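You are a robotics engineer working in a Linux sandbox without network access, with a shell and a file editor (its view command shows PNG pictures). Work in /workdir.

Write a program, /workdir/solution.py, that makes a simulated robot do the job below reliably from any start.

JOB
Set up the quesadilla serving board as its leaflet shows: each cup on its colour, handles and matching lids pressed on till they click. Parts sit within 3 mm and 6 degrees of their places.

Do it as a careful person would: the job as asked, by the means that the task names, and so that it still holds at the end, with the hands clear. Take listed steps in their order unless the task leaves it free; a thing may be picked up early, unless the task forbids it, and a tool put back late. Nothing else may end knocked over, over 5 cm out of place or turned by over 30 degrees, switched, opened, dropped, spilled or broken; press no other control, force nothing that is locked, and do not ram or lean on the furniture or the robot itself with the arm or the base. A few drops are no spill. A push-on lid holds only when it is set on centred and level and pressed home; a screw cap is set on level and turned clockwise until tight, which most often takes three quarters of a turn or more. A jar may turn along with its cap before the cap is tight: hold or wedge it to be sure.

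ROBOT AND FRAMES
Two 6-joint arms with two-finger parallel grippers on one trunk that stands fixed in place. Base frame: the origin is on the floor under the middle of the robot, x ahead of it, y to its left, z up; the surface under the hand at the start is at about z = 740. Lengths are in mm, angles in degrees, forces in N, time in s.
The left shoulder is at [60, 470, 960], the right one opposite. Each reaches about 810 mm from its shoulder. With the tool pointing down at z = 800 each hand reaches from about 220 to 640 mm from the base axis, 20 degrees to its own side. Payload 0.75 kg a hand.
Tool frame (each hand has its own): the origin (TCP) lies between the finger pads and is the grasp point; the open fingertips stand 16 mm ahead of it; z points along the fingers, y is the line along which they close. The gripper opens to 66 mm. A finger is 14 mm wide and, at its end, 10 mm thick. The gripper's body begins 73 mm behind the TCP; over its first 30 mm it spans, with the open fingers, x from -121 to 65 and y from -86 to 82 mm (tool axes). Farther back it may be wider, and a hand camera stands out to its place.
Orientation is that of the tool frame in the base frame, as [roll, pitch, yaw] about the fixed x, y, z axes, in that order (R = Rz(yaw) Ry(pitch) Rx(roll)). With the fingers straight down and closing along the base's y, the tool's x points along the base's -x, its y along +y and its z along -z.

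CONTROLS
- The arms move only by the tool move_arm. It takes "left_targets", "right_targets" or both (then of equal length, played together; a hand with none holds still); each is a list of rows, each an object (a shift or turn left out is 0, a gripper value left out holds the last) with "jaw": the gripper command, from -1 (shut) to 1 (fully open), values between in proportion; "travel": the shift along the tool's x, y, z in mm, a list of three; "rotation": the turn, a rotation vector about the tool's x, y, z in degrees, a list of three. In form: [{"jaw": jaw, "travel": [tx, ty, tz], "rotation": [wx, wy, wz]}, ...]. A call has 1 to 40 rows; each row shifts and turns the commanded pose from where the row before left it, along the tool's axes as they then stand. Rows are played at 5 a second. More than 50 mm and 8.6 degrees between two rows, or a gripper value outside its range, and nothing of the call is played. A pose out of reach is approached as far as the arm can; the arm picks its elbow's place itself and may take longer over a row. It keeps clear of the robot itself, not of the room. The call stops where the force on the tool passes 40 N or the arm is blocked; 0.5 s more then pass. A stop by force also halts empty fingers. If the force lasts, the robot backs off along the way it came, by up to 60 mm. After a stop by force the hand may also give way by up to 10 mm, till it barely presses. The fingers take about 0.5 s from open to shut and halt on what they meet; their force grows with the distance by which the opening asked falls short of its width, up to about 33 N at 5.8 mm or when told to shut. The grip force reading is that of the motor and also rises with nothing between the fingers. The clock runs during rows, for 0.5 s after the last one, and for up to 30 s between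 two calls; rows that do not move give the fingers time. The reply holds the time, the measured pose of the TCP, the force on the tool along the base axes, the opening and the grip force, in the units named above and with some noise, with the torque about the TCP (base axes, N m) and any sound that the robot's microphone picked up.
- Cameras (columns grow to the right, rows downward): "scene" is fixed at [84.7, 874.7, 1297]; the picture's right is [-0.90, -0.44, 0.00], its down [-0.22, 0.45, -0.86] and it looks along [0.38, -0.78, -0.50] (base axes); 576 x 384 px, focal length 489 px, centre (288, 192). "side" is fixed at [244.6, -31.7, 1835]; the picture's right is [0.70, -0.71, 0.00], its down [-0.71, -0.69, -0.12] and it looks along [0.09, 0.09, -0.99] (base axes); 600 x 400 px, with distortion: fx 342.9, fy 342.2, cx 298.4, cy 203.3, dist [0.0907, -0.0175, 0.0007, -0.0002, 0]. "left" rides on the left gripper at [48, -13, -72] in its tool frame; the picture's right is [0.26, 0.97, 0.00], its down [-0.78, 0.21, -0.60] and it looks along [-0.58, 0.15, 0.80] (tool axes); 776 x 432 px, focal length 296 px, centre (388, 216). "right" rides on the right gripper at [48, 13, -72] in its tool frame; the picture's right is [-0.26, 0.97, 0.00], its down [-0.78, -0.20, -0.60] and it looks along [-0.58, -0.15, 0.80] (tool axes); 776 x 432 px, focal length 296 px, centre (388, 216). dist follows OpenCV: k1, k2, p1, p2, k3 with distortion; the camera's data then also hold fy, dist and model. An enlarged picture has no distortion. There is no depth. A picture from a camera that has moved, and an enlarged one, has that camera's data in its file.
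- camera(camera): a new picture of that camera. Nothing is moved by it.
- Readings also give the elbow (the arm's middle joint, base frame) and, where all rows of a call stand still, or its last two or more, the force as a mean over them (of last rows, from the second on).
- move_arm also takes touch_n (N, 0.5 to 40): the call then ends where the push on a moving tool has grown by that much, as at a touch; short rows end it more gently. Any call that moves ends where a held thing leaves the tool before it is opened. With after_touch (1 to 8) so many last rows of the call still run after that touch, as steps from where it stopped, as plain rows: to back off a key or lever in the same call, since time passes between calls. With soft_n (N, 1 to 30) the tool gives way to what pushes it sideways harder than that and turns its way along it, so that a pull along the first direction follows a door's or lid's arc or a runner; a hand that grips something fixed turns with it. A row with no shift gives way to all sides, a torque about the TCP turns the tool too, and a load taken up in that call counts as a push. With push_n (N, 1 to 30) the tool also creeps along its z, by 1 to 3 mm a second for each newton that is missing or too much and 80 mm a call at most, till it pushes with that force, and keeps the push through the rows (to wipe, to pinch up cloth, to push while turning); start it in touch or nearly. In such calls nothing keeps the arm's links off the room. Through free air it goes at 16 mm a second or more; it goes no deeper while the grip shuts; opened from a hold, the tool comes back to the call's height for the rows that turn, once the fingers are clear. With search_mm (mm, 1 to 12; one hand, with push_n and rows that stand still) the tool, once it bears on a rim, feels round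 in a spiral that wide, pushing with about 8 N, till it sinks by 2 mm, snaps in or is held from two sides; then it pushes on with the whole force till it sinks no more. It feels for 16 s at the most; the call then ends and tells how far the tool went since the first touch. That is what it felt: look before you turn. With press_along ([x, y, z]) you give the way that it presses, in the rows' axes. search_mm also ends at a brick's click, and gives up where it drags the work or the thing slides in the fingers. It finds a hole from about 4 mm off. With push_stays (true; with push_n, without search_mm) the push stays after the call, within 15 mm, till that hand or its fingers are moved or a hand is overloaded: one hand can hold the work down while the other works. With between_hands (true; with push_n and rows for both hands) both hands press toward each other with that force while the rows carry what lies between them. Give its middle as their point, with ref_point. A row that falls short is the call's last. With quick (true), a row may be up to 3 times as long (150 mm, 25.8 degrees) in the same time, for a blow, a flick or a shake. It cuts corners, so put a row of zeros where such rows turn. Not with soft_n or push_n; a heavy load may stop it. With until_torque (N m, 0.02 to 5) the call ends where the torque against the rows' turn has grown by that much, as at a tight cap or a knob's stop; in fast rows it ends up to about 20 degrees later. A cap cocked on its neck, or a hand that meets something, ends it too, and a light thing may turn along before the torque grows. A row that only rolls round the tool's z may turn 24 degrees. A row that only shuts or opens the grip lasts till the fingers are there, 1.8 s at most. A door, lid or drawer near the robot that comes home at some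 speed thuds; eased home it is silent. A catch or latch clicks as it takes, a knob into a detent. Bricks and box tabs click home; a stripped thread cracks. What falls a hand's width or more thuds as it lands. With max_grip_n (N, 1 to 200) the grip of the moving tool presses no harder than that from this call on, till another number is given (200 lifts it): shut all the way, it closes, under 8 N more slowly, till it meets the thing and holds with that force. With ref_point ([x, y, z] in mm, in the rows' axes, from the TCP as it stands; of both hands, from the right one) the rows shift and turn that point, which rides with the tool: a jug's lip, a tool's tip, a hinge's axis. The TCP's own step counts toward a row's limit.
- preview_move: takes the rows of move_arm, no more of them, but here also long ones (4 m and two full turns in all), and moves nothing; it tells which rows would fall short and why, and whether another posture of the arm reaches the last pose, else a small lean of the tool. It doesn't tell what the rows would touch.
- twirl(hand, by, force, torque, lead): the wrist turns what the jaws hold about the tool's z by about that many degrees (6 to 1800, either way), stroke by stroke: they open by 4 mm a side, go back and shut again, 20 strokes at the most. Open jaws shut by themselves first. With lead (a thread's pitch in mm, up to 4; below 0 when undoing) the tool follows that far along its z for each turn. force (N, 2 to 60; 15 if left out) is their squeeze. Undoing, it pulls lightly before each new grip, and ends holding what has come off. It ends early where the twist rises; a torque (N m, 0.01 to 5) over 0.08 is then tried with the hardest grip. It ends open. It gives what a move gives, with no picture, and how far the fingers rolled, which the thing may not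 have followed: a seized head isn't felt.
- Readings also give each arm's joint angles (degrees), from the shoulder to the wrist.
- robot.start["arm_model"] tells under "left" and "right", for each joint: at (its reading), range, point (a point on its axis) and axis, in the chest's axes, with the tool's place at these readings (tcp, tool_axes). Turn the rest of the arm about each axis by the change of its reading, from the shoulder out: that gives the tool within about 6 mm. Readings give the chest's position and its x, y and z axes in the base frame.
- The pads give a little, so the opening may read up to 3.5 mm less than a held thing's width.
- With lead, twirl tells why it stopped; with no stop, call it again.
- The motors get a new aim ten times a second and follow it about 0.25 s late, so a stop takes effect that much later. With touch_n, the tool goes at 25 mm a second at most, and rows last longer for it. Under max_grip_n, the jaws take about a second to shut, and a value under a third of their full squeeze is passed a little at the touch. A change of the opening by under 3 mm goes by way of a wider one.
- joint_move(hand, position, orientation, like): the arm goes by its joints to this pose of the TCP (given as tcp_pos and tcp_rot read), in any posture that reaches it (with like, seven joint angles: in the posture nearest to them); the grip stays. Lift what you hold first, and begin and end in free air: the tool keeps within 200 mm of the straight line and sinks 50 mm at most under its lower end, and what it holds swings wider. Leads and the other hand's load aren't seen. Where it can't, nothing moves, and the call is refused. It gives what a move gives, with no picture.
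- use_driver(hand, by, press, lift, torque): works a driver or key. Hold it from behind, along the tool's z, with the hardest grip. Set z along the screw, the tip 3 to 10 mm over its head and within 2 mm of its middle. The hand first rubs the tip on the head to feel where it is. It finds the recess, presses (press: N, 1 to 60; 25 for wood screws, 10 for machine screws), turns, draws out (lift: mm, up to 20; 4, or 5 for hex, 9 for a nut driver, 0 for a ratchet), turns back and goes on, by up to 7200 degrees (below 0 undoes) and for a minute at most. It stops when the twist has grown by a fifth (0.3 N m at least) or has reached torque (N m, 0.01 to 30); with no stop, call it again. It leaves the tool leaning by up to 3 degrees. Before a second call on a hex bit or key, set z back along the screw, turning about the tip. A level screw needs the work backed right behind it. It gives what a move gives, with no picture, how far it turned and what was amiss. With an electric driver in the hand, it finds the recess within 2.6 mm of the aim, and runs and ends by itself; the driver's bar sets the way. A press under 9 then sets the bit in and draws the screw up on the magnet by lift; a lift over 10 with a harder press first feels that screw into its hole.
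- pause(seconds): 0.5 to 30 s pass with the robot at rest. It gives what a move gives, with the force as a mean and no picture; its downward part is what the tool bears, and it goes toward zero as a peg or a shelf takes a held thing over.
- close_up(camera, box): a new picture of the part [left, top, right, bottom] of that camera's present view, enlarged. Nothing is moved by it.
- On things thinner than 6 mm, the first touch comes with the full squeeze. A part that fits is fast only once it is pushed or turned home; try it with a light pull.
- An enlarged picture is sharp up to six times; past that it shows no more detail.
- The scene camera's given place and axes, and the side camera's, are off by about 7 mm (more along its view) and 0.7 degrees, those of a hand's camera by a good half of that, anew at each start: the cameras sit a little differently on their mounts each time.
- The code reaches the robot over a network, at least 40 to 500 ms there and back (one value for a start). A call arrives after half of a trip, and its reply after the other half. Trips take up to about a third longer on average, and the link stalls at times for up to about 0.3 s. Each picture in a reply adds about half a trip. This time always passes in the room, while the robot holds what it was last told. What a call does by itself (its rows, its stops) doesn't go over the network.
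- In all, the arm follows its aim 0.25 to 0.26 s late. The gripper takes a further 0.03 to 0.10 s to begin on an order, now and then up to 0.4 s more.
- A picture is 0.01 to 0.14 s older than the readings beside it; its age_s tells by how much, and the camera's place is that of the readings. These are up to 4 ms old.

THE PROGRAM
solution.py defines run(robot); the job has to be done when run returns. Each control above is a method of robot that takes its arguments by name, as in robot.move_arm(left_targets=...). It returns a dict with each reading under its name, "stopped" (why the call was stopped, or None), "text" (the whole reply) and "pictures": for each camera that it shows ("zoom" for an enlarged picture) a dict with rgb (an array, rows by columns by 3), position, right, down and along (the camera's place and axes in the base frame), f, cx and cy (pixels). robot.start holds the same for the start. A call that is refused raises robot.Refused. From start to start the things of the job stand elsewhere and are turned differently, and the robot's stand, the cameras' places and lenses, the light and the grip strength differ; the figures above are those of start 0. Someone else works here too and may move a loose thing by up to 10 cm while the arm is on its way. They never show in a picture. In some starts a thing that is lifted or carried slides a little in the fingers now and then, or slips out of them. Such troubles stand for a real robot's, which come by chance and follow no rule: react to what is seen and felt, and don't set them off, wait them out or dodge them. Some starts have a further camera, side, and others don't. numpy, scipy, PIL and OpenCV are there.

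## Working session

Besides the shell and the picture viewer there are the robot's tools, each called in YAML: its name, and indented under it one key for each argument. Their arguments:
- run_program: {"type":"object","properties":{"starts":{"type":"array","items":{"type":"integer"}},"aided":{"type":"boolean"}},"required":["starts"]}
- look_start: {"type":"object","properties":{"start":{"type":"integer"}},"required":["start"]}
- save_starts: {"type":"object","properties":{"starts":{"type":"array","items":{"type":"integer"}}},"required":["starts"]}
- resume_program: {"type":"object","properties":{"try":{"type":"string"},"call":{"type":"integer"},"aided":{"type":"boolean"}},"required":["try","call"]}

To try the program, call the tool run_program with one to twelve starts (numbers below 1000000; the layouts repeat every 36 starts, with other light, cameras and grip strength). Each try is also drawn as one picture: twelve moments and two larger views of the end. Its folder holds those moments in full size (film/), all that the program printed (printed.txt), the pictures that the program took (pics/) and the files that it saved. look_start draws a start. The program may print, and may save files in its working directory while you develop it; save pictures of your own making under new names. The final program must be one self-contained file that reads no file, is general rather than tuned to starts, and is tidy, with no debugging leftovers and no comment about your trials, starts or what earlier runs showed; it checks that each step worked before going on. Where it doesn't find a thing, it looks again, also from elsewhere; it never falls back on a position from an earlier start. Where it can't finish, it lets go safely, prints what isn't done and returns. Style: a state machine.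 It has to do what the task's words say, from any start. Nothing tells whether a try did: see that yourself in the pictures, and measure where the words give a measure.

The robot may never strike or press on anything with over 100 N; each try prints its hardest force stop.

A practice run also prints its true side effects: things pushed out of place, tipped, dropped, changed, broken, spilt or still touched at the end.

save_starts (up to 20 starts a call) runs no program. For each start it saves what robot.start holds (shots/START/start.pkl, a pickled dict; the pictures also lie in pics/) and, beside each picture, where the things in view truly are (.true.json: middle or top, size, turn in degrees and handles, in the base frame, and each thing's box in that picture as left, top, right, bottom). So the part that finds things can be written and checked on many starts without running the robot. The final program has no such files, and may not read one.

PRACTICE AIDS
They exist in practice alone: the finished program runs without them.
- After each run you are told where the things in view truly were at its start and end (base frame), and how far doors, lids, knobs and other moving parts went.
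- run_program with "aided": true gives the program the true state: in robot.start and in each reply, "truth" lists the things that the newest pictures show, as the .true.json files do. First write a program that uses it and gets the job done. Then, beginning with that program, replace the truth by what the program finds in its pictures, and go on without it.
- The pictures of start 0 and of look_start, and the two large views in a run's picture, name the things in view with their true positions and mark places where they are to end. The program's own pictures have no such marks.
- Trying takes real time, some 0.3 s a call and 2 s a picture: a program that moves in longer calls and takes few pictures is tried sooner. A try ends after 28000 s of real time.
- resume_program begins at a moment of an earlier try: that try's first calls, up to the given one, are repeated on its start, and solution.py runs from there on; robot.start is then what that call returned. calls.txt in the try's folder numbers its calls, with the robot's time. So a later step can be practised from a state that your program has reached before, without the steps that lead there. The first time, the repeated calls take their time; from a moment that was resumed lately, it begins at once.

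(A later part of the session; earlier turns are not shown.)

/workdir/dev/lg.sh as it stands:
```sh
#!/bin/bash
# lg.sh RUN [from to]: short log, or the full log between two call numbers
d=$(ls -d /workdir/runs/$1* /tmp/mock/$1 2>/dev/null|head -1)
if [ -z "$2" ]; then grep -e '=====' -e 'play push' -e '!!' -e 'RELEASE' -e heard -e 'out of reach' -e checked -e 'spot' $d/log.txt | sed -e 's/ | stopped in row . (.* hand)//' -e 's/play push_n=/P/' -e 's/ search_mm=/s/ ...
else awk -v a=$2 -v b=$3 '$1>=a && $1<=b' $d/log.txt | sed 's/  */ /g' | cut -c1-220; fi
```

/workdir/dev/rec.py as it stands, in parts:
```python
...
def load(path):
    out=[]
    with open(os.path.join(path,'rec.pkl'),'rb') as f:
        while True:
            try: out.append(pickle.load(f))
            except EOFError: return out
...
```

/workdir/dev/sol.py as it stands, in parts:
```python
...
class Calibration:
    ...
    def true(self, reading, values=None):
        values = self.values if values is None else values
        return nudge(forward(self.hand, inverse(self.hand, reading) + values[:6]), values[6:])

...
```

```bash
cd /workdir/runs/018_start9; ls pics | head -8; ls pics | wc -l; tail -5 printed.txt; tail -5 calls.txt; cd /workdir/dev; cat devlog.py; cat dbg.py; bash lg.sh 018_start9 | tail -120
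```

```text
000_left.json
000_left.png
000_right.json
000_right.png
000_scene.json
000_scene.png
000_side.json
000_side.png
334
337 INSERT: the red cup does not go down into its place
401 INSERT: the green cup does not go down into its place
530 INSERT: the spoon does not go down into its place
757 757 calls 1030
753 1279.7 s move_arm
754 1279.8 s camera
755 1283.7 s move_arm
756 1283.8 s camera
757 1289.1 s move_arm
"dev only: logging hooks, applied to the solution's globals"
import numpy as np, cv2, os, dbg, types, time, builtins, pickle
np.set_printoptions(suppress=True,precision=1,linewidth=220,floatmode='fixed')
def hook(g,robot,pics=True):
    S=types.SimpleNamespace(**g); Arm,World,Job=g['Arm'],g['World'],g['Job']
    os.makedirs('dbg',exist_ok=True); log=open('log.txt','w'); st={'quiet':0}
    def say(*a): print(robot.n,*a,file=log,flush=True)
    def pr(*a): say('!!',*a); builtins.print(robot.n,*a)
    g['say']=say; g['print']=pr
    follow=Arm.follow
    def f(s,poses,*a,**k):
        try: return follow(s,poses,*a,**k)
        finally:
            T=s.tool; W=poses[-1]
            say('move',s.hand[0],len(poses),W[:3,3],'err',T[:3,3]-W[:3,3],'%.1f'%S.norm(S.rotvec(T@S.inv(W))),'Fz',s.reply[s.hand+'_contact_force'][2],'op',s.opening,sound(s.reply))
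    Arm.follow=f
    def sound(r):
        t=[l for l in r['text'].split('\n') if not l.startswith(('left_','right_','time_s','chest')) and l.strip() and 'joints allow' not in l]
        return ' | '.join(t).replace('; the commanded pose is now the measured one','').replace('tool went since the first touch','went').replace('it sank and bears again, or is held from two sides','sank')[:300]
    play=Arm.play
    def p(s,rows,**k):
        r=play(s,rows,**k)
        if k: say('play',' '.join('%s=%s'%(a,b) for a,b in k.items() if a!='press_along'),s.tool[:3,3],'op',s.opening,'grip',s.reply[s.hand+'_grip_force'],'F',np.array(s.reply[s.hand+'_contact_force']),sound(s.reply))
        return r
    Arm.play=p
    fit=World.fit; cnt=[0]
    def w(s,views,thing,T,sigma,*a,**k):
        r=fit(s,views,thing,T,sigma,*a,**k)
        if st['quiet']: return r
        cnt[0]+=1
        say('fit',cnt[0],thing.kind.title,'sup %.2f seen %.0f share %.2f'%(r.support,r.seen,r.share),'d',S.offset(T,r.T),'at',r.T[:3,3])
        if pics:
            im=dbg.draw(S,views[0],[(s.shape(thing),r.T,s.blockers(thing,r.T))]); cv2.putText(im,'%d #%d %s %.2f'%(robot.n,cnt[0],thing.kind.title,r.support),(5,425),0,.6,(0,255,0),2)
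            cv2.imwrite('dbg/%03d.jpg'%cnt[0],im)
        return r
    World.fit=w
    spot=World.spot
    def sp(s,views,plan,thing,*a):
        st['quiet']+=1
        try: r=spot(s,views,plan,thing,*a)
        finally: st['quiet']-=1
        say('spot',thing.kind.title,' '.join('%.2f(%d,%d,%d)'%(m,T[0,3],T[1,3],S.yaw_of(T)) for m,T in r[:7])); return r
    World.spot=sp
    look=Arm.look; snaps=open('snaps.pkl','wb')
    def lk(s):
        v=look(s); J=st.get('job')
        if J:
            W=J.world; allt=[W.board,W.rack]+W.parts
            pickle.dump(dict(n=robot.n,hand=s.hand,frame=v.frame,tool=v.tool,op=s.opening,state=st['state'],part=allt.index(J.part) if J.part else -1,cal=(s.calibration.values,s.calibration.mount),
              things=[(t.kind.title,t.T.copy() if t.located else None,'table' if t.carrier is None else 'hand' if isinstance(t.carrier,Arm) else t.carrier.kind.name) for t in allt]),snaps); snaps.flush()
        return v
    Arm.look=lk
    step=Job.step
    def stp(s,state):
        n=st['state']=state.name; st['job']=s
        if n=='APPROACH': say('=====',s.part.kind.title,'from',s.part.T[:3,3],'to',s.seat.local[:2,3],'' if s.seat is s.goal else 'RELAY',s.carry.hand,'cost %.1f lean %.0f open %.0f'%(s.carry.cost,180-S.lean_of(s.carry.held),s.carry.grip.opening))
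        elif n=='RELEASE': say('--',n,'height %.1f'%s.height(),'off',(s.arm.load.T-s.target())[:2,3])
        elif n!='CHOOSE': say('--',n)
        before=list(s.unchecked)
        r=step(s,state)
        for part,seat in before if n=='CHECK' else ():
            if (part,seat) not in s.unchecked: say('checked',part.kind.title,min((S.offset(seat.local@S.turn(2,a),part.local) for a in (0,180)),key=lambda e:S.norm(e[3:]) if not part.kind.round else 0) if part.located else 'LOST','ok' if seat.part else 'NOT OK' if seat is s.goal else '-')
        return r
    Job.step=stp
    return say
import numpy as np, cv2
def draw(S,view,items,k=1,gamma=.8):
    im=(np.clip(view.rgb[...,::-1]*.8,0,1)**gamma*255).astype('u1'); im=cv2.resize(im,None,fx=k,fy=k).copy()
    cols=[(0,255,255),(255,0,255),(0,255,0),(255,255,0),(0,0,255)]
    for i,it in enumerate(items):
        e=S.Edges(view,it[0],it[1],it[2] if len(it)>2 else ())
        for x in e.uv: cv2.circle(im,tuple(((x+.5)*k*16-8).astype(int)),14,cols[i%5],-1,cv2.LINE_AA,4)
    return im
def grid(ims,cols,path='/tmp/m.png',s=1):
    h=max(i.shape[0] for i in ims); w=max(i.shape[1] for i in ims)
    ims=[cv2.copyMakeBorder(i,0,h-i.shape[0],0,w-i.shape[1],0) for i in ims]
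    while len(ims)%cols: ims.append(ims[0]*0)
    m=np.vstack([np.hstack(ims[i:i+cols]) for i in range(0,len(ims),cols)])
    cv2.imwrite(path,m if s==1 else cv2.resize(m,None,fx=s,fy=s,interpolation=cv2.INTER_AREA))
def agree(S,view,shape,T,blockers=(),k=1):
    from fitdim import measure
    im=draw(S,view,[],k); e=S.Edges(view,shape,T,blockers); f,w=measure(e,3,1.0); a=w/np.maximum(e.weight,1e-6)/(1+(f/1.35)**2)**2
    for x,q,ww in zip(e.uv,a,e.weight):
        if ww>.15: cv2.circle(im,tuple(((x+.5)*k*16-8).astype(int)),int(12+14*ww),(0,255,0) if q>.6 else (0,255,255) if q>.25 else (255,0,255),-1,cv2.LINE_AA,4)
    return im
52 spot rack 0.81(429,353,-91) 0.81(429,353,-91) 0.56(428,354,-91) 0.26(302,362,83) 0.18(302,349,97)
52 spot handle 0.90(636,133,21) 0.89(633,-135,94) 0.89(633,-135,94) 0.87(636,133,21) 0.60(626,129,21) 0.27(272,70,-2)
52 spot red cup 0.65(473,-160,0) 0.46(473,-160,0) 0.46(475,-164,0) 0.33(570,-317,0) 0.30(573,-319,0) 0.29(572,-318,0) 0.25(568,-316,0)
52 spot white cup 0.74(723,-187,0) 0.35(374,-301,0) 0.29(747,-401,0) 0.28(755,174,0) 0.23(769,318,0) 0.21(756,-452,0) 0.18(747,70,0)
52 spot green cup 0.83(391,-213,0) 0.62(391,-213,0) 0.30(481,-289,0) 0.27(481,-288,0) 0.26(478,-289,0) 0.25(480,-287,0) 0.14(481,-288,0)
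52 spot red lid 0.91(577,-322,0) 0.82(577,-321,0) 0.75(577,-321,0) 0.70(577,-322,0)
52 spot white lid 0.94(376,-304,0) 0.28(774,-404,0) 0.28(764,-49,0) 0.21(772,-473,0) 0.20(605,-467,0) 0.18(772,-443,0) 0.17(577,-479,0)
52 spot green lid 0.91(479,-290,0) 0.79(479,-290,0) 0.72(479,-290,0) 0.72(479,-290,0) 0.29(464,-282,0)
52 spot quesadilla 0.73(621,287,174) 0.65(510,322,85) 0.50(605,289,172) 0.48(639,286,-1) 0.47(622,248,170) 0.43(657,63,8) 0.42(607,253,0)
59 spot quesadilla 0.68(620,253,174) 0.52(630,252,-7) 0.48(666,66,10) 0.43(605,254,-3) 0.32(581,255,-179) 0.29(652,488,98) 0.29(674,72,26)
59 ===== handle from [636.7 133.5 739.2] to [-143.0 0.0] left cost 6.6 lean 32 open 39
78 P14s3.0 [436.3 192.1 800.7] op 12.7 F [ 1.4 -1.9 1.7] went [0.7, 0.4, -0.8] | heard: snap: sank
78 -- RELEASE height 0.4 off [ 0.7 -0.2]
83 checked handle [ 0.1 0.0 0.1 -0.0 -0.0 0.2] ok
83 ===== handle from [ 633.4 -135.0 739.8] to [143.0 0.0] right cost 7.6 lean 32 open 46
108 P14s3.0 [422.1 -93.6 806.5] op 13.0 F [-3.8 -4.4 5.5] went [-1.3, -4.3, -10.6] | heard: snap: sank
108 -- RELEASE height 0.2 off [4.2 0.1]
113 checked handle [ 0.3 -0.1 0.1 0.0 -0.0 0.0] ok
113 ===== divider from [427.2 293.6 745.1] to [4.0 0.0] left cost 0.3 lean 8 open 18
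136 P3 [427.6 44.4 797.7] op 4.8 F [-0.4 -0.5 8.1] 
136 -- RELEASE height 0.1 off [ 0.3 -0.6]
141 checked divider [-0.7 -0.0 -1.5 -0.0 0.0 -0.0] ok
141 ===== divider from [431.0 412.9 745.1] to [-25.0 0.0] left cost 0.0 lean 0 open 18
162 P3 [429.7 73.3 798.9] op 4.7 F [-1.6 1.1 8.6] 
162 -- RELEASE height 0.7 off [-0.1 -0.5]
167 checked divider [-0.8 -0.0 -1.6 -0.0 -0.0 0.0] ok
167 ===== divider from [427.6 383.3 744.0] to [-54.0 0.0] left cost 0.0 lean 0 open 18
189 P3 [431.3 98.9 807.8] op 4.7 F [-1.3 2.6 4.4] 
190 P7s3.0 [430.4 103.2 795.7] op 4.7 F [-1.1 -1.4 3.8] went [-1.0, 4.5, -11.8]: sank
191 -- RELEASE height -1.2 off [0.3 0.3]
196 checked divider [-0.7 0.3 -1.2 -0.0 -0.0 0.1] ok
196 ===== divider from [425.4 354.3 744.3] to [-83.0 0.0] left cost 0.0 lean 0 open 18
219 P3 [431.1 131.0 800.6] op 5.0 F [-5.7 2.6 3.9] 
220 P7s3.0 [427.7 132.5 794.8] op 5.0 F [ 2.8 -1.3 3.1] went [-3.3, 1.4, -2.9]: sank
221 -- RELEASE height -1.2 off [-0.3 0.4]
226 checked divider [-0.5 0.3 -0.9 0.0 -0.0 0.3] ok
226 ===== divider from [423.6 324.8 744.4] to [-112.0 0.0] left cost 0.0 lean 0 open 18
246 P3 [429.9 161.3 804.8] op 4.6 F [-1.1 -1.7 2.4] 
247 P7s3.0 [428.3 161.8 796.4] op 4.6 F [-3.7 1.0 9.5] went [-1.6, 0.9, -0.4]
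249 -- RELEASE height -1.6 off [0.2 0.5]
254 checked divider [-0.2 0.5 -1.5 0.0 0.0 0.7] ok
254 ===== red cup from [ 473.4 -160.8 739.4] to [ 54.0 -63.0] right cost 0.1 lean 8 open 66
280 -- RELEASE height 2.0 off [2.4 3.0]
285 checked red cup [ 2.4 -1.6 2.7 -15.8 5.9 149.2] NOT OK
285 ===== red cup from [360.5 -6.3 758.9] to [ 54.0 -63.0] left cost 0.1 lean 8 open 66
308 -- RELEASE height -0.6 off [0.4 0.6]
313 checked red cup [-1.3 -3.7 -0.3 -5.5 3.3 30.0] NOT OK
313 ===== red cup from [359.0 -2.6 755.6] to [ 54.0 -63.0] right cost 0.1 lean 8 open 66
337 !! INSERT: the red cup does not go down into its place
350 -- RELEASE height 1.7 off [-0.6 -0.3]
355 checked red cup [ 0.8 0.4 -0.6 -0.3 -0.1 135.0] ok
355 ===== white cup from [ 723.1 -187.4 739.7] to [54.0 0.0] right cost 8.0 lean 48 open 66
373 -- RELEASE height 0.1 off [-0.4 -0.3]
378 checked white cup [ 0.7 1.7 -0.1 0.1 0.9 105.0] ok
378 ===== green cup from [ 391.9 -213.6 739.5] to [54.0 63.0] right cost 1.3 lean 24 open 66
401 P3 [494.2 1.1 801.5] op 50.7 F [-3.3 -4.5 3.2] 
401 !! INSERT: the green cup does not go down into its place
417 -- RELEASE height 0.1 off [-0.1 -0.2]
422 checked green cup [ -0.2 0.2 -1.3 0.1 0.9 135.0] ok
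422 ===== red lid from [ 577.9 -322.3 739.5] to [ 54.0 -63.0] right cost 0.1 lean 8 open 34
445 P14s3.0 [364.0 -2.1 809.8] op 15.6 F [-2.0 -2.1 2.5] went [-0.1, 0.2, -0.7] | heard: snap: sank
445 -- RELEASE height 0.5 off [0.9 1.6]
450 checked red lid [ -0.3 1.2 0.3 0.0 -0.0 150.0] ok
450 ===== green lid from [ 479.8 -290.9 739.4] to [54.0 63.0] right cost 1.3 lean 24 open 34
471 P14s3.0 [488.7 -3.8 811.2] op 16.5 F [-2.5 -3.1 3.1] went [1.1, 0.9, -1.0] | heard: snap: sank
471 -- RELEASE height -1.1 off [1.9 1.5]
476 checked green lid [ -0.1 0.4 -0.1 0.0 0.0 135.0] ok
476 ===== white lid from [ 376.7 -304.7 739.6] to [54.0 0.0] right cost 1.0 lean 16 open 34
498 P14s3.0 [425.2 -2.7 812.0] op 16.1 F [-1.4 -3.9 3.1] went [1.0, 1.7, -1.4] | heard: snap: sank
498 -- RELEASE height 0.9 off [1.8 2.7]
503 checked white lid [ -0.6 0.3 0.5 -0.0 0.0 150.0] ok
503 ===== spoon from [344.6 407.7 743.6] to [105.0 63.0] left cost 5.4 lean 40 open 21
528 P3 [487.1 -53.3 816.6] op 6.5 F [-3.2 2.5 3.4] 
529 P7s3.0 [487.3 -54.6 803.5] op 6.4 F [ 5.6 -3.5 5.1] went [0.4, -0.4, -12.2]: sank
530 !! INSERT: the spoon does not go down into its place
543 P3 [488.0 -51.4 819.4] op 6.1 F [-0.2 1.4 6.1] 
544 P7s3.5 [487.2 -53.0 803.5] op 6.1 F [-2.7 2.6 3.2] went [-0.6, -1.4, -16.0]: sank
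545 -- RELEASE height -3.5 off [ 0.8 -4.0]
554 checked spoon [-0.1 0.4 -0.4 0.4 0.9 1.0] ok
554 ===== spoon from [339.4 309.0 743.2] to [105.0 0.0] left cost 2.5 lean 32 open 21
573 P3 [425.0 -54.8 804.6] op 6.3 F [-2.5 2.6 7.5] 
573 -- RELEASE height -1.6 off [ 0.7 -1.5]
582 checked spoon [-0.2 0.6 -0.3 0.3 0.9 -0.4] ok
582 ===== spoon from [341.9 358.1 743.3] to [105.0 -63.0] left cost 1.2 lean 16 open 21
603 P3 [364.1 -57.6 822.1] op 6.4 F [ 2.5 -2.4 3.3] 
604 P7s3.0 [360.7 -56.0 805.4] op 6.4 F [-3.5 4.8 -0.1] went [-3.5, 2.5, -16.4]: sank
605 -- RELEASE height 1.3 off [ 1.1 -2.3]
614 checked spoon [-0.2 0.5 -0.1 0.4 0.6 1.5] ok
614 ===== quesadilla from [510.6 322.8 740.1] to [-10.5 0.0] left cost 0.5 lean 0 open 25
634 -- RELEASE height -0.8 off [ 0.3 -0.3]
641 checked quesadilla [ 1.5 0.1 -0.6 0.4 0.0 1.0] ok
641 ===== quesadilla from [621.1 287.4 742.9] to [-39.5 0.0] left cost 1.7 lean 8 open 25
661 -- RELEASE height 1.5 off [ 0.8 -0.1]
668 checked quesadilla [ 1.3 -0.8 -0.1 -0.0 0.0 -0.1] ok
668 ===== quesadilla from [620.7 253.7 741.8] to [-68.5 0.0] left cost 1.8 lean 16 open 25
689 -- RELEASE height 1.8 off [ 0.8 -0.1]
696 checked quesadilla [ 0.8 0.2 -0.4 0.2 0.0 0.6] ok
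696 ===== quesadilla from [666.8 66.4 740.2] to [-85.0 72.0] RELAY left cost 12.1 lean 48 open 47
715 -- RELEASE height 0.9 off [0.9 0.2]
722 checked quesadilla [-3.8 -0.1 -0.3 0.1 0.0 0.7] -
722 ===== quesadilla from [497.7 138.2 763.6] to [-97.5 0.0] left cost 1.4 lean 8 open 25
741 -- RELEASE height 0.7 off [-0.9 -0.6]
748 checked quesadilla [-0.9 -0.9 -0.4 0.2 0.0 0.3] ok
752 checked spoon [-0.1 0.7 -0.1 0.3 0.6 2.2] ok
752 checked spoon [-0.4 0.8 -0.3 0.8 1.1 -1.7] ok
752 checked spoon [-0.3 0.4 -0.4 2.1 0.4 2.5] ok
756 checked quesadilla [-1.5 -1.1 -0.4 0.1 -0.0 0.3] ok
756 checked quesadilla [ 1.1 0.1 -0.6 0.1 -0.0 0.4] ok
756 checked quesadilla [ 1.2 0.2 -0.3 -0.1 0.0 -0.2] ok
756 checked quesadilla [ 0.9 0.3 -0.6 0.2 0.0 0.1] ok
757 !! 757 calls 1030
```

View /workdir/runs/018_start9/film.png

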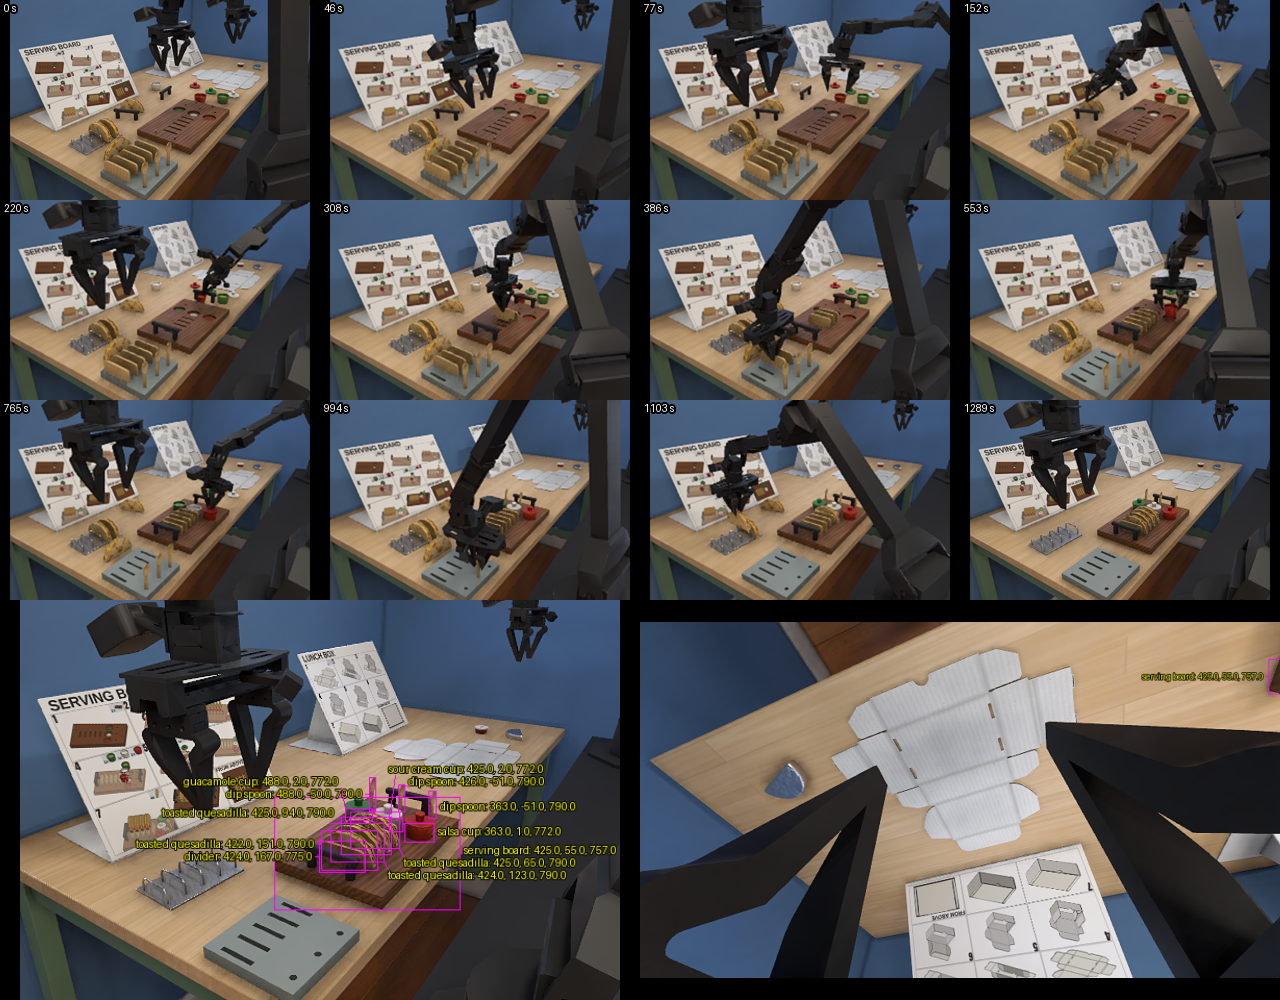

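```bash
cd /workdir/dev; cat rec.py replay.py x2.py; python -c "
import json;d=json.load(open('/workdir/shots/9/pics/000_scene.true.json'));print(json.dumps(d)[:1500])"; bash lg.sh 018_start9 503 615
```

```text
"dev only: record every call and reply; replay them offline"
import pickle, numpy as np, cv2, os, time
class Recorder:
    def __init__(s,robot):
        s._r=robot; s.start=robot.start; s.Refused=robot.Refused; s.n=0; s.f=open('rec.pkl','wb'); pickle.dump(('start',{},robot.start),s.f); s.t=0
    def __getattr__(s,name):
        fn=getattr(s._r,name)
        def call(**k):
            t=time.time()
            try: r=fn(**k)
            except s.Refused as e:
                pickle.dump((name,k,str(e)),s.f); s.f.flush(); raise
            s.n+=1; s.t+=time.time()-t
            q=dict(r)
            if r.get('pictures'): q['pictures']={c:{**p,'rgb':cv2.imencode('.png',p['rgb'],[cv2.IMWRITE_PNG_COMPRESSION,1])[1]} for c,p in r['pictures'].items()}
            pickle.dump((name,k,q),s.f); s.f.flush(); return r
        return call
def load(path):
    out=[]
    with open(os.path.join(path,'rec.pkl'),'rb') as f:
        while True:
            try: out.append(pickle.load(f))
            except EOFError: return out
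def unpack(r):
    if isinstance(r,dict) and r.get('pictures'):
        r=dict(r); r['pictures']={c:{**p,'rgb':p['rgb'] if p['rgb'].ndim==3 else cv2.imdecode(p['rgb'],1)} for c,p in r['pictures'].items()}
    return r
class End(BaseException): pass
class Replay:
    class Refused(Exception): pass
    def __init__(s,path,stop=10**9):
        s.log=load(path); s.start=s.log[0][2]; s.n=0; s.i=0; s.stop=stop
    def __getattr__(s,name):
        def call(**k):
            s.i+=1
            if s.i>=len(s.log) or s.n>=s.stop: raise End('end of record')
            nm,kk,r=s.log[s.i]
            if nm!=name or set(kk)!=set(k): raise End(f'diverged at {s.n+1}: {name} {list(k)} vs {nm} {list(kk)}')
            if isinstance(r,str): raise s.Refused(r)
            s.n+=1; return unpack(r)
        return call
"offline replay of a run with its own solution.py; returns the globals and all World.fit calls"
import sys,os,rec,devlog,tempfile,pickle
def replay(path,stop=10**9,src=None):
    path=os.path.abspath(path); g={'__name__':'x'}; exec(compile(open(src or path+'/solution.py').read(),'solution.py','exec'),g)
    R=rec.Replay(path,stop); R.t=0; rec.Recorder=lambda r:r; fits=[]; jobs=[]
    fit=g['World'].fit
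    def f(s,views,thing,T,sigma,*a,**k):
        r=fit(s,views,thing,T,sigma,*a,**k); fits.append(dict(n=R.n,view=views[0],thing=thing,T0=T,fit=r,all=[(t,t.T.copy(),t.carrier) for t in s.things()])); return r
    g['World'].fit=f
    init=g['Job'].__init__
    def i(s,*a): jobs.append(s); init(s,*a)
    g['Job'].__init__=i
    cwd=os.getcwd(); os.makedirs('/tmp/rp',exist_ok=True); os.chdir('/tmp/rp')
    try: g['run'](R)
    except rec.End as e: print('END',e)
    os.chdir(cwd)
    return g,jobs[0],fits
import rec
def run(robot):
    robot=rec.Recorder(robot); a=Arm(robot,'left'); r=Arm(robot,'right'); r.anchor(); r.travel(parked('right')); h='left'
    a.learn=lambda *x:None
    a.anchor(); T=flat(426,44,880,0)@pose(DOWN); a.travel(shift(z=40)@T); a.anchor()
    def to(C,n=1):
        rows=[]
        for P in [nudge(a.command,offset(a.command,C)*(i+1)/n) for i in range(n)]:
            s=offset(a.command,P); a.command=P; rows.append({'travel':s[:3].tolist(),'rotation':s[3:].tolist()})
        a.play(rows+[{}])
    def dq(j,d,n=1): q=inverse(h,a.command); q[j]+=d; to(forward(h,q),n)
    to(shift(z=-60)@a.command,6)
    for i in range(5): to(shift(z=-1.5)@a.command)
    for i in range(8): dq(2,-.3)
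    for i in range(8): dq(2,.3)
    for d in (-1.2,0,1.2,0,-1.2,1.2): dq(2,d)
    for d in (-2.4,2.4): dq(2,d,8)
    u=unit(np.array([366,-426,0.]))
    for d in (1,1,1,1,1,-1,-1,-1,-1,-1,-1): to(shift(*u*d)@a.command)
    for d in (.3,.3,.3,.3,-.3,-.3,-.3,-.3): dq(4,d)
    to(a.command@turn(2,9.6),40); to(a.command@turn(2,-9.6),2); to(shift(z=-9.6)@a.command,40)
{"time_s": 0.0, "things": [{"name": "serving board", "centre": [425.0, 54.0, 757.0], "size": [320.0, 200.0, 34.0], "yaw": -90.0, "tilt": 0, "foot_top_z": [740.0, 774.0], "box": [244, 189, 422, 297]}, {"name": "divider", "centre": [424.0, 418.0, 769.0], "size": [6.0, 84.0, 46.0], "yaw": -91.0, "tilt": 0, "foot_top_z": [746.0, 792.0], "box": [181, 308, 231, 352]}, {"name": "divider", "centre": [423.0, 388.0, 769.0], "size": [6.0, 84.0, 46.0], "yaw": -91.0, "tilt": 0, "foot_top_z": [746.0, 792.0], "box": [197, 297, 247, 339]}, {"name": "divider", "centre": [423.0, 358.0, 769.0], "size": [6.0, 84.0, 46.0], "yaw": -91.0, "tilt": 0, "foot_top_z": [746.0, 792.0], "box": [212, 287, 260, 324]}, {"name": "divider", "centre": [423.0, 328.0, 769.0], "size": [6.0, 84.0, 46.0], "yaw": -91.0, "tilt": 0, "foot_top_z": [746.0, 792.0], "box": [226, 277, 274, 315]}, {"name": "divider", "centre": [422.0, 298.0, 769.0], "size": [6.0, 84.0, 46.0], "yaw": -91.0, "tilt": 0, "foot_top_z": [746.0, 792.0], "box": [239, 268, 286, 302]}, {"name": "dip spoon", "centre": [344.0, 409.0, 786.0], "size": [23.0, 8.0, 84.0], "yaw": -91.0, "tilt": 0, "foot_top_z": [744.0, 828.0], "box": [252, 311, 265, 361]}, {"name": "dip spoon", "centre": [343.0, 359.0, 786.0], "size": [23.0, 8.0, 84.0], "yaw": -91.0, "tilt": 0, "foot_top_z": [744.0, 828.0], "box": [277, 291, 289, 339]}, {"name": "dip spoon", "centre": [342.0, 309.0, 786.0], "size": [23.0, 8.0, 84.0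], "yaw": -91.0, "tilt": 0, "foot_top_z": [744.0, 828.0], "box
503 fit 180 board sup 0.62 seen 322 share 0.54 d [-0.7 0.4 0.4 -0.0 0.1 0.2] at [426.0 50.7 764.4]
503 fit 181 white lid sup 0.88 seen 67 share 0.66 d [ 1.2 -0.4 0.5 0.0 0.0 0.0] at [425.8 -2.7 784.3]
503 checked white lid [ -0.6 0.3 0.5 -0.0 0.0 150.0] ok
503 ===== spoon from [344.6 407.7 743.6] to [105.0 63.0] left cost 5.4 lean 40 open 21
504 move r 1 [415.0 -18.8 881.2] err [-0.4 -2.3 2.0] 0.4 Fz -0.8 op 65.7 
506 move r 16 [ 340.0 -500.0 1030.0] err [-2.2 1.2 -1.3] 0.0 Fz -3.3 op 65.7 
507 move l 1 [ 341.3 498.8 1040.6] err [-0.5 0.3 4.0] 0.8 Fz -3.1 op 65.7 
509 move l 21 [345.8 442.9 856.9] err [1.7 0.9 2.7] 0.8 Fz 2.4 op 65.7 
510 fit 182 rack sup 0.82 seen 326 share 0.75 d [-1.0 -1.7 -1.4 -0.2 0.0 -0.4] at [421.0 355.8 738.6]
511 move l 3 [344.1 424.0 825.6] err [-0.2 0.3 0.4] 0.6 Fz 2.3 op 65.7 
512 fit 183 rack sup 0.83 seen 319 share 0.76 d [ 0.3 0.4 -1.0 -0.1 -0.0 -0.0] at [421.4 355.5 739.0]
512 -- GRASP
513 move l 3 [344.2 417.4 816.2] err [-0.0 -0.2 -0.7] 0.7 Fz 2.4 op 21.7 
514 move l 3 [343.9 412.2 803.1] err [ 1.6 0.1 -0.2] 0.7 Fz 1.8 op 21.7 
515 move l 3 [343.9 412.2 798.1] err [0.8 1.3 0.6] 0.7 Fz 1.6 op 21.7 
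516 play max_grip_n=200 [345.7 414.1 798.6] op 6.5 grip 32.6 F [-0.9 0.0 0.1] 
517 move l 3 [345.7 414.1 806.6] err [-1.6 -0.3 -0.8] 0.2 Fz -3.6 op 6.5 
518 move l 5 [345.7 414.1 843.6] err [0.0 0.8 0.0] 0.5 Fz -3.4 op 6.5 
518 -- ALIGN
519 move l 22 [488.1 -50.4 890.9] err [-2.3 -1.3 -2.7] 0.5 Fz 2.1 op 6.5 
520 fit 184 spoon sup 0.98 seen 57 share 0.41 d [ 0.4 -0.1 0.1 -0.2 -0.3 0.0] at [485.8 -56.3 832.9]
520 fit 185 spoon sup 0.98 seen 57 share 0.42 d [ 0.6 -0.1 -0.1 -0.1 -0.9 0.0] at [485.8 -56.5 832.7]
520 fit 186 board sup 0.90 seen 32 share 0.05 d [ 0.8 -1.4 0.1 -0.0 0.0 0.2] at [424.6 50.0 764.1]
521 move l 8 [487.0 -50.8 830.5] err [-0.4 1.6 -3.2] 0.4 Fz 1.2 op 6.5 
522 fit 187 spoon sup 0.87 seen 50 share 0.37 d [-0.1 -0.3 -0.2 -0.4 0.0 -0.0] at [486.5 -53.4 770.8]
522 fit 188 spoon sup 0.90 seen 52 share 0.38 d [ 1.8 0.0 -0.9 -0.0 -2.3 -0.0] at [486.8 -55.3 770.2]
522 fit 189 board sup 0.82 seen 83 share 0.14 d [-0.6 -0.7 -0.4 -0.0 0.1 0.2] at [423.9 50.6 763.6]
523 move l 1 [486.6 -50.1 825.1] err [-0.4 1.7 -3.2] 0.8 Fz 3.1 op 6.5 
523 -- INSERT
524 move l 2 [486.6 -50.1 822.1] err [ 0.2 -1.7 -1.1] 0.5 Fz 1.5 op 6.5 
525 move l 2 [486.6 -50.1 820.7] err [ 2.2 -1.0 2.1] 0.4 Fz -1.6 op 6.5 
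526 move l 2 [486.6 -50.1 820.7] err [ 0.6 -0.1 -1.6] 0.4 Fz -2.9 op 6.5 
527 move l 3 [486.6 -50.1 815.6] err [ 1.0 -0.3 3.2] 0.6 Fz -2.5 op 6.5 
528 play push_n=3 [487.1 -53.3 816.6] op 6.5 grip 33.2 F [-3.2 2.5 3.4] 
529 play push_n=7 search_mm=3.0 [487.3 -54.6 803.5] op 6.4 grip 33.0 F [ 5.6 -3.5 5.1] the left went: [0.4, -0.4, -12.2] | stopped in row 3 (left hand): sank
530 fit 190 spoon sup 0.87 seen 15 share 0.11 d [ 0.4 -0.2 0.0 -0.1 -0.1 -0.0] at [488.9 -61.2 748.1]
530 fit 191 spoon sup 0.93 seen 15 share 0.11 d [ 2.6 0.1 0.9 0.0 -1.5 -0.0] at [489.1 -63.3 749.1]
530 fit 192 board sup 0.77 seen 73 share 0.15 d [ 0.1 0.5 0.0 0.0 -0.1 -0.2] at [424.4 50.5 764.0]
530 !! INSERT: the spoon does not go down into its place
530 -- RECOVER
532 move l 3 [487.0 -54.5 811.6] err [-0.3 0.7 3.3] 0.2 Fz -3.6 op 6.4 
533 move l 5 [487.0 -54.5 843.6] err [ 1.6 -0.4 4.9] 0.6 Fz -1.8 op 6.4 
533 -- ALIGN
534 move l 2 [488.5 -54.9 903.6] err [ 2.2 -0.4 3.9] 0.4 Fz -2.2 op 6.1 
536 move l 4 [486.9 -50.1 891.0] err [-0.5 1.6 -2.8] 0.3 Fz 1.1 op 6.1 
537 fit 193 spoon sup 0.97 seen 60 share 0.44 d [-2.5 -0.4 -1.1 -0.3 1.7 -0.0] at [486.2 -50.7 831.4]
537 fit 194 spoon sup 0.97 seen 60 share 0.44 d [-2.6 -0.4 -1.3 -0.3 1.7 -0.0] at [486.2 -50.7 831.2]
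537 fit 195 board sup 0.89 seen 37 share 0.06 d [0.8 0.3 0.0 0.0 0.0 0.0] at [424.7 49.6 764.0]
538 move l 8 [487.2 -51.8 831.7] err [ 0.8 0.3 -0.6] 0.1 Fz 2.6 op 6.1 
539 fit 196 spoon sup 0.90 seen 60 share 0.44 d [ 0.0 -0.4 -0.3 -0.3 0.0 -0.1] at [488.0 -55.2 774.2]
539 fit 197 spoon sup 0.90 seen 63 share 0.46 d [ 1.2 -0.2 -1.7 -0.1 -0.4 -0.0] at [488.2 -56.4 772.8]
539 fit 198 board sup 0.83 seen 84 share 0.14 d [-0.7 -0.4 0.7 -0.1 0.0 -0.0] at [424.3 50.3 764.7]
540 move l 2 [486.8 -51.1 827.6] err [ 0.3 0.5 -1.6] 0.4 Fz 1.3 op 6.1 
540 -- INSERT
541 move l 1 [486.8 -51.1 824.6] err [0.4 0.4 1.1] 0.3 Fz 3.0 op 6.1 
542 move l 6 [486.8 -51.1 818.1] err [0.9 0.2 1.4] 0.3 Fz 2.7 op 6.1 
543 play push_n=3 [488.0 -51.4 819.4] op 6.1 grip 33.1 F [-0.2 1.4 6.1] 
544 play push_n=7 search_mm=3.5 [487.2 -53.0 803.5] op 6.1 grip 33.2 F [-2.7 2.6 3.2] the left went: [-0.6, -1.4, -16.0] | stopped in row 3 (left hand): sank
545 fit 199 spoon sup 0.92 seen 6 share 0.05 d [-0.0 0.1 0.0 0.1 0.0 0.0] at [487.5 -58.9 746.5]
545 fit 200 spoon sup 0.89 seen 5 share 0.04 d [-0.2 0.0 0.5 0.0 0.3 0.0] at [487.5 -58.7 747.0]
545 fit 201 board sup 0.76 seen 73 share 0.15 d [-0.3 0.1 -0.1 0.0 -0.1 -0.1] at [424.4 50.6 763.9]
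545 -- RELEASE height -3.5 off [ 0.8 -4.0]
546 play max_grip_n=200.0 [486.8 -52.3 801.5] op 15.4 grip 0.0 F [ 3.7 -4.1 -0.8] 
547 move l 3 [486.8 -52.3 809.5] err [0.8 0.4 4.0] 0.5 Fz -3.4 op 15.4 
548 move l 4 [486.8 -52.3 833.5] err [0.5 0.4 4.8] 0.8 Fz -2.4 op 15.4 
549 move l 3 [486.5 -18.2 858.1] err [0.7 0.7 4.6] 0.6 Fz -2.3 op 65.5 
549 -- CHECK
550 fit 202 board sup 0.76 seen 127 share 0.19 d [ 0.2 0.1 0.4 -0.0 -0.0 0.0] at [424.5 50.4 764.4]
551 move l 1 [486.8 -17.5 865.2] err [-1.1 1.0 4.4] 0.2 Fz -2.0 op 65.5 
553 move l 9 [465.9 -43.1 882.6] err [-0.5 0.1 -2.1] 0.5 Fz -0.1 op 65.5 
554 fit 203 board sup 0.73 seen 99 share 0.17 d [ 0.3 0.6 0.2 0.1 -0.0 0.0] at [425.2 50.1 764.2]
554 fit 204 spoon sup 0.64 seen 183 share 0.76 d [-0.1 0.4 -0.4 0.4 0.9 1.0] at [487.9 -55.2 750.0]
554 checked spoon [-0.1 0.4 -0.4 0.4 0.9 1.0] ok
554 ===== spoon from [339.4 309.0 743.2] to [105.0 0.0] left cost 2.5 lean 32 open 21
555 move l 14 [340.8 337.6 860.9] err [1.3 0.1 3.2] 0.6 Fz 1.4 op 65.5 
556 fit 205 rack sup 0.84 seen 166 share 0.47 d [ 0.5 0.5 -0.9 -0.1 -0.0 -0.1] at [422.0 355.0 739.1]
557 move l 3 [340.5 320.1 827.9] err [0.6 1.5 0.2] 0.6 Fz 3.2 op 65.5 
558 fit 206 rack sup 0.81 seen 163 share 0.46 d [ 0.2 -0.1 -0.8 -0.0 -0.0 0.2] at [421.8 354.8 739.2]
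558 -- GRASP
559 move l 4 [340.2 314.4 817.4] err [ 0.1 -0.7 1.2] 1.0 Fz 2.0 op 21.3 
560 move l 3 [340.0 310.1 803.6] err [0.6 0.6 0.2] 0.6 Fz 2.6 op 21.3 
561 move l 3 [340.0 310.1 798.6] err [ 1.1 -1.1 1.0] 0.6 Fz 2.9 op 21.3 
562 play max_grip_n=200 [341.6 308.9 799.8] op 6.3 grip 33.5 F [-2.1 -0.2 -0.9] 
563 move l 3 [341.6 308.9 807.8] err [-0.3 -0.8 -1.0] 0.5 Fz -3.6 op 6.3 
564 move l 5 [341.6 308.9 844.8] err [-2.0 0.5 -3.8] 0.3 Fz -3.4 op 6.3 
564 -- ALIGN
565 move l 18 [424.4 -54.0 898.6] err [-3.9 3.0 -8.9] 0.5 Fz -0.1 op 6.3 
566 fit 207 spoon sup 0.92 seen 58 share 0.43 d [ 0.9 -0.4 0.5 -0.4 -0.6 0.1] at [420.3 -52.3 833.7]
566 fit 208 spoon sup 0.95 seen 55 share 0.41 d [-0.0 -0.6 2.0 -0.6 0.3 0.1] at [420.1 -51.3 835.2]
566 fit 209 board sup 0.72 seen 100 share 0.15 d [ 0.3 -0.1 0.3 0.0 0.0 0.0] at [425.0 49.8 764.3]
567 move l 8 [424.5 -54.0 831.1] err [-0.2 -1.0 1.7] 0.3 Fz 2.5 op 6.3 
568 fit 210 spoon sup 0.90 seen 58 share 0.43 d [ 0.4 -0.3 0.0 -0.2 0.0 0.0] at [424.6 -56.4 777.1]
568 fit 211 spoon sup 0.90 seen 58 share 0.43 d [ 0.7 -0.2 -0.4 -0.2 0.9 0.0] at [424.7 -56.8 776.7]
568 fit 212 board sup 0.73 seen 125 share 0.21 d [ 0.1 0.2 0.3 0.0 -0.0 -0.2] at [425.2 49.7 764.3]
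569 move l 3 [424.4 -53.7 826.2] err [1.2 0.1 0.3] 0.2 Fz 1.1 op 6.3 
569 -- INSERT
570 move l 2 [424.4 -53.7 823.2] err [ 1.1 -0.0 1.3] 0.2 Fz 2.3 op 6.3 
571 move l 1 [424.4 -53.7 823.2] err [ 0.5 0.6 -1.4] 0.5 Fz 1.5 op 6.3 
572 move l 4 [424.4 -53.7 816.7] err [-0.1 -0.1 0.6] 0.5 Fz 2.8 op 6.3 
573 play push_n=3 [425.0 -54.8 804.6] op 6.3 grip 32.6 F [-2.5 2.6 7.5] 
573 -- RELEASE height -1.6 off [ 0.7 -1.5]
574 play max_grip_n=200.0 [425.7 -54.7 804.3] op 15.3 grip 0.0 F [0.2 1.5 0.4] 
575 move l 3 [425.7 -54.7 812.3] err [-0.7 3.8 -3.7] 0.5 Fz -2.8 op 15.3 
576 move l 4 [425.7 -54.7 836.3] err [-0.4 -3.2 0.9] 0.6 Fz -3.7 op 15.3 
577 move l 3 [425.6 -28.4 866.9] err [ 0.7 -2.2 0.9] 0.5 Fz -1.7 op 65.7 
577 -- CHECK
578 fit 213 board sup 0.70 seen 193 share 0.28 d [-0.1 0.7 0.1 -0.1 -0.1 -0.2] at [426.0 49.7 764.1]
579 move l 1 [426.1 -30.8 867.8] err [0.1 0.4 0.2] 0.2 Fz -1.5 op 65.7 
581 move l 8 [412.1 -49.1 884.9] err [-0.7 0.5 -1.8] 0.3 Fz -0.8 op 65.7 
582 fit 214 board sup 0.69 seen 193 share 0.30 d [ 0.2 -0.5 0.6 0.1 -0.0 0.3] at [425.4 49.5 764.6]
582 fit 215 spoon sup 0.68 seen 173 share 0.77 d [-0.2 0.6 -0.3 0.3 0.9 -0.4] at [425.4 -55.3 750.3]
582 checked spoon [-0.2 0.6 -0.3 0.3 0.9 -0.4] ok
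582 ===== spoon from [341.9 358.1 743.3] to [105.0 -63.0] left cost 1.2 lean 16 open 21
583 move l 14 [342.5 371.2 866.9] err [ 2.1 -0.5 1.7] 0.2 Fz -2.1 op 65.7 
584 fit 216 rack sup 0.90 seen 189 share 0.49 d [-0.8 1.0 -0.9 -0.1 -0.0 0.4] at [422.8 355.6 739.1]
585 move l 3 [343.2 362.6 830.1] err [1.7 0.0 3.9] 0.8 Fz 2.7 op 65.7 
586 fit 217 rack sup 0.90 seen 176 share 0.56 d [ 0.2 0.0 -1.0 -0.1 -0.1 -0.0] at [422.9 355.4 739.0]
586 -- GRASP
587 move l 4 [343.1 359.7 818.4] err [ 0.7 -0.3 0.8] 0.6 Fz 2.6 op 21.3 
588 move l 3 [343.0 357.5 803.8] err [ 0.2 -0.4 0.7] 0.5 Fz 3.0 op 21.3 
589 move l 3 [343.0 357.5 798.8] err [ 0.5 -0.7 1.4] 0.5 Fz 2.1 op 21.3 
590 play max_grip_n=200 [343.6 356.9 800.0] op 6.4 grip 33.4 F [ 1.0 -0.4 0.4] 
591 move l 3 [343.6 356.9 808.0] err [-2.8 1.0 -3.7] 0.8 Fz -3.9 op 6.4 
592 move l 5 [343.6 356.9 845.0] err [ 0.4 -0.4 -2.0] 0.4 Fz -3.8 op 6.4 
592 -- ALIGN
593 move l 19 [361.7 -56.4 899.5] err [-0.2 -0.1 -4.3] 0.2 Fz 1.9 op 6.4 
594 fit 218 spoon sup 0.74 seen 51 share 0.44 d [0.9 0.2 0.6 0.6 0.3 0.3] at [361.6 -56.0 838.8]
594 fit 219 spoon sup 0.79 seen 46 share 0.37 d [-0.6 -0.1 3.6 -0.1 2.6 0.0] at [361.3 -54.5 841.7]
594 fit 220 board sup 0.69 seen 198 share 0.29 d [-0.2 0.1 0.7 0.1 -0.0 -0.1] at [425.5 49.8 764.7]
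595 move l 8 [362.0 -54.9 832.0] err [ 0.1 0.1 -1.1] 0.3 Fz 2.0 op 6.4 
596 fit 221 spoon sup 0.84 seen 50 share 0.42 d [-0.2 -0.0 0.1 0.3 0.8 0.2] at [362.2 -54.1 774.7]
596 fit 222 spoon sup 0.87 seen 48 share 0.39 d [-0.5 -0.1 0.6 -0.1 2.1 0.0] at [362.1 -53.7 775.3]
596 fit 223 board sup 0.66 seen 162 share 0.24 d [ 0.2 0.5 0.5 0.1 0.0 -0.2] at [426.0 49.6 764.5]
597 move l 2 [362.1 -54.3 826.6] err [-0.4 1.5 -4.2] 0.5 Fz 0.6 op 6.4 
597 -- INSERT
598 move l 2 [362.1 -54.3 823.6] err [-0.2 1.7 -1.4] 0.6 Fz 1.6 op 6.4 
599 move l 2 [362.1 -54.3 821.9] err [-0.2 1.5 0.2] 0.5 Fz 2.2 op 6.4 
600 move l 2 [362.1 -54.3 821.8] err [ 0.9 -0.5 -1.2] 0.5 Fz 0.7 op 6.4 
601 move l 2 [362.1 -54.3 820.3] err [ 2.2 -2.0 5.3] 0.2 Fz -3.3 op 6.4 
602 move l 6 [362.1 -54.3 817.1] err [ 1.5 -0.8 4.6] 0.8 Fz -0.6 op 6.4 
603 play push_n=3 [364.1 -57.6 822.1] op 6.4 grip 33.4 F [ 2.5 -2.4 3.3] 
604 play push_n=7 search_mm=3.0 [360.7 -56.0 805.4] op 6.4 grip 32.8 F [-3.5 4.8 -0.1] the left went: [-3.5, 2.5, -16.4] | stopped in row 3 (left hand): sank
605 fit 224 spoon sup 0.80 seen 26 share 0.21 d [-0.4 0.4 0.0 0.3 0.3 0.0] at [362.7 -59.6 749.2]
605 fit 225 spoon sup 0.92 seen 21 share 0.16 d [-2.8 0.1 2.6 0.1 4.1 0.0] at [362.4 -57.1 751.7]
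605 fit 226 board sup 0.78 seen 120 share 0.19 d [ 0.1 -0.4 0.3 0.0 -0.0 -0.1] at [425.6 49.5 764.3]
605 -- RELEASE height 1.3 off [ 1.1 -2.3]
606 play max_grip_n=200.0 [361.7 -56.9 805.8] op 15.5 grip 0.1 F [ 1.9 -4.2 0.2] 
607 move l 3 [361.7 -56.9 813.8] err [0.8 0.2 5.8] 0.7 Fz -2.2 op 15.5 
608 move l 4 [361.7 -56.9 837.8] err [0.5 1.2 5.7] 0.6 Fz -3.2 op 15.5 
609 move l 3 [360.5 -38.6 872.3] err [-1.3 0.7 6.0] 0.7 Fz -0.7 op 66.0 
609 -- CHECK
610 fit 227 board sup 0.64 seen 264 share 0.36 d [-0.1 0.5 0.3 0.0 -0.0 0.1] at [426.1 49.6 764.3]
611 move l 1 [358.9 -37.9 878.4] err [-1.1 2.1 4.7] 0.4 Fz -0.6 op 66.0 
613 move l 6 [357.0 -54.9 885.9] err [ 0.0 -0.6 -0.5] 0.4 Fz -1.0 op 66.0 
614 fit 228 board sup 0.64 seen 260 share 0.38 d [-0.2 -0.1 1.0 0.1 0.0 0.2] at [426.0 49.8 765.0]
614 fit 229 spoon sup 0.68 seen 150 share 0.77 d [-0.2 0.5 -0.1 0.4 0.6 1.5] at [362.7 -54.6 750.8]
614 checked spoon [-0.2 0.5 -0.1 0.4 0.6 1.5] ok
614 ===== quesadilla from [510.6 322.8 740.1] to [-10.5 0.0] left cost 0.5 lean 0 open 25
615 move l 14 [510.4 319.4 863.1] err [-1.2 -1.1 2.8] 0.1 Fz 0.2 op 66.0 
```

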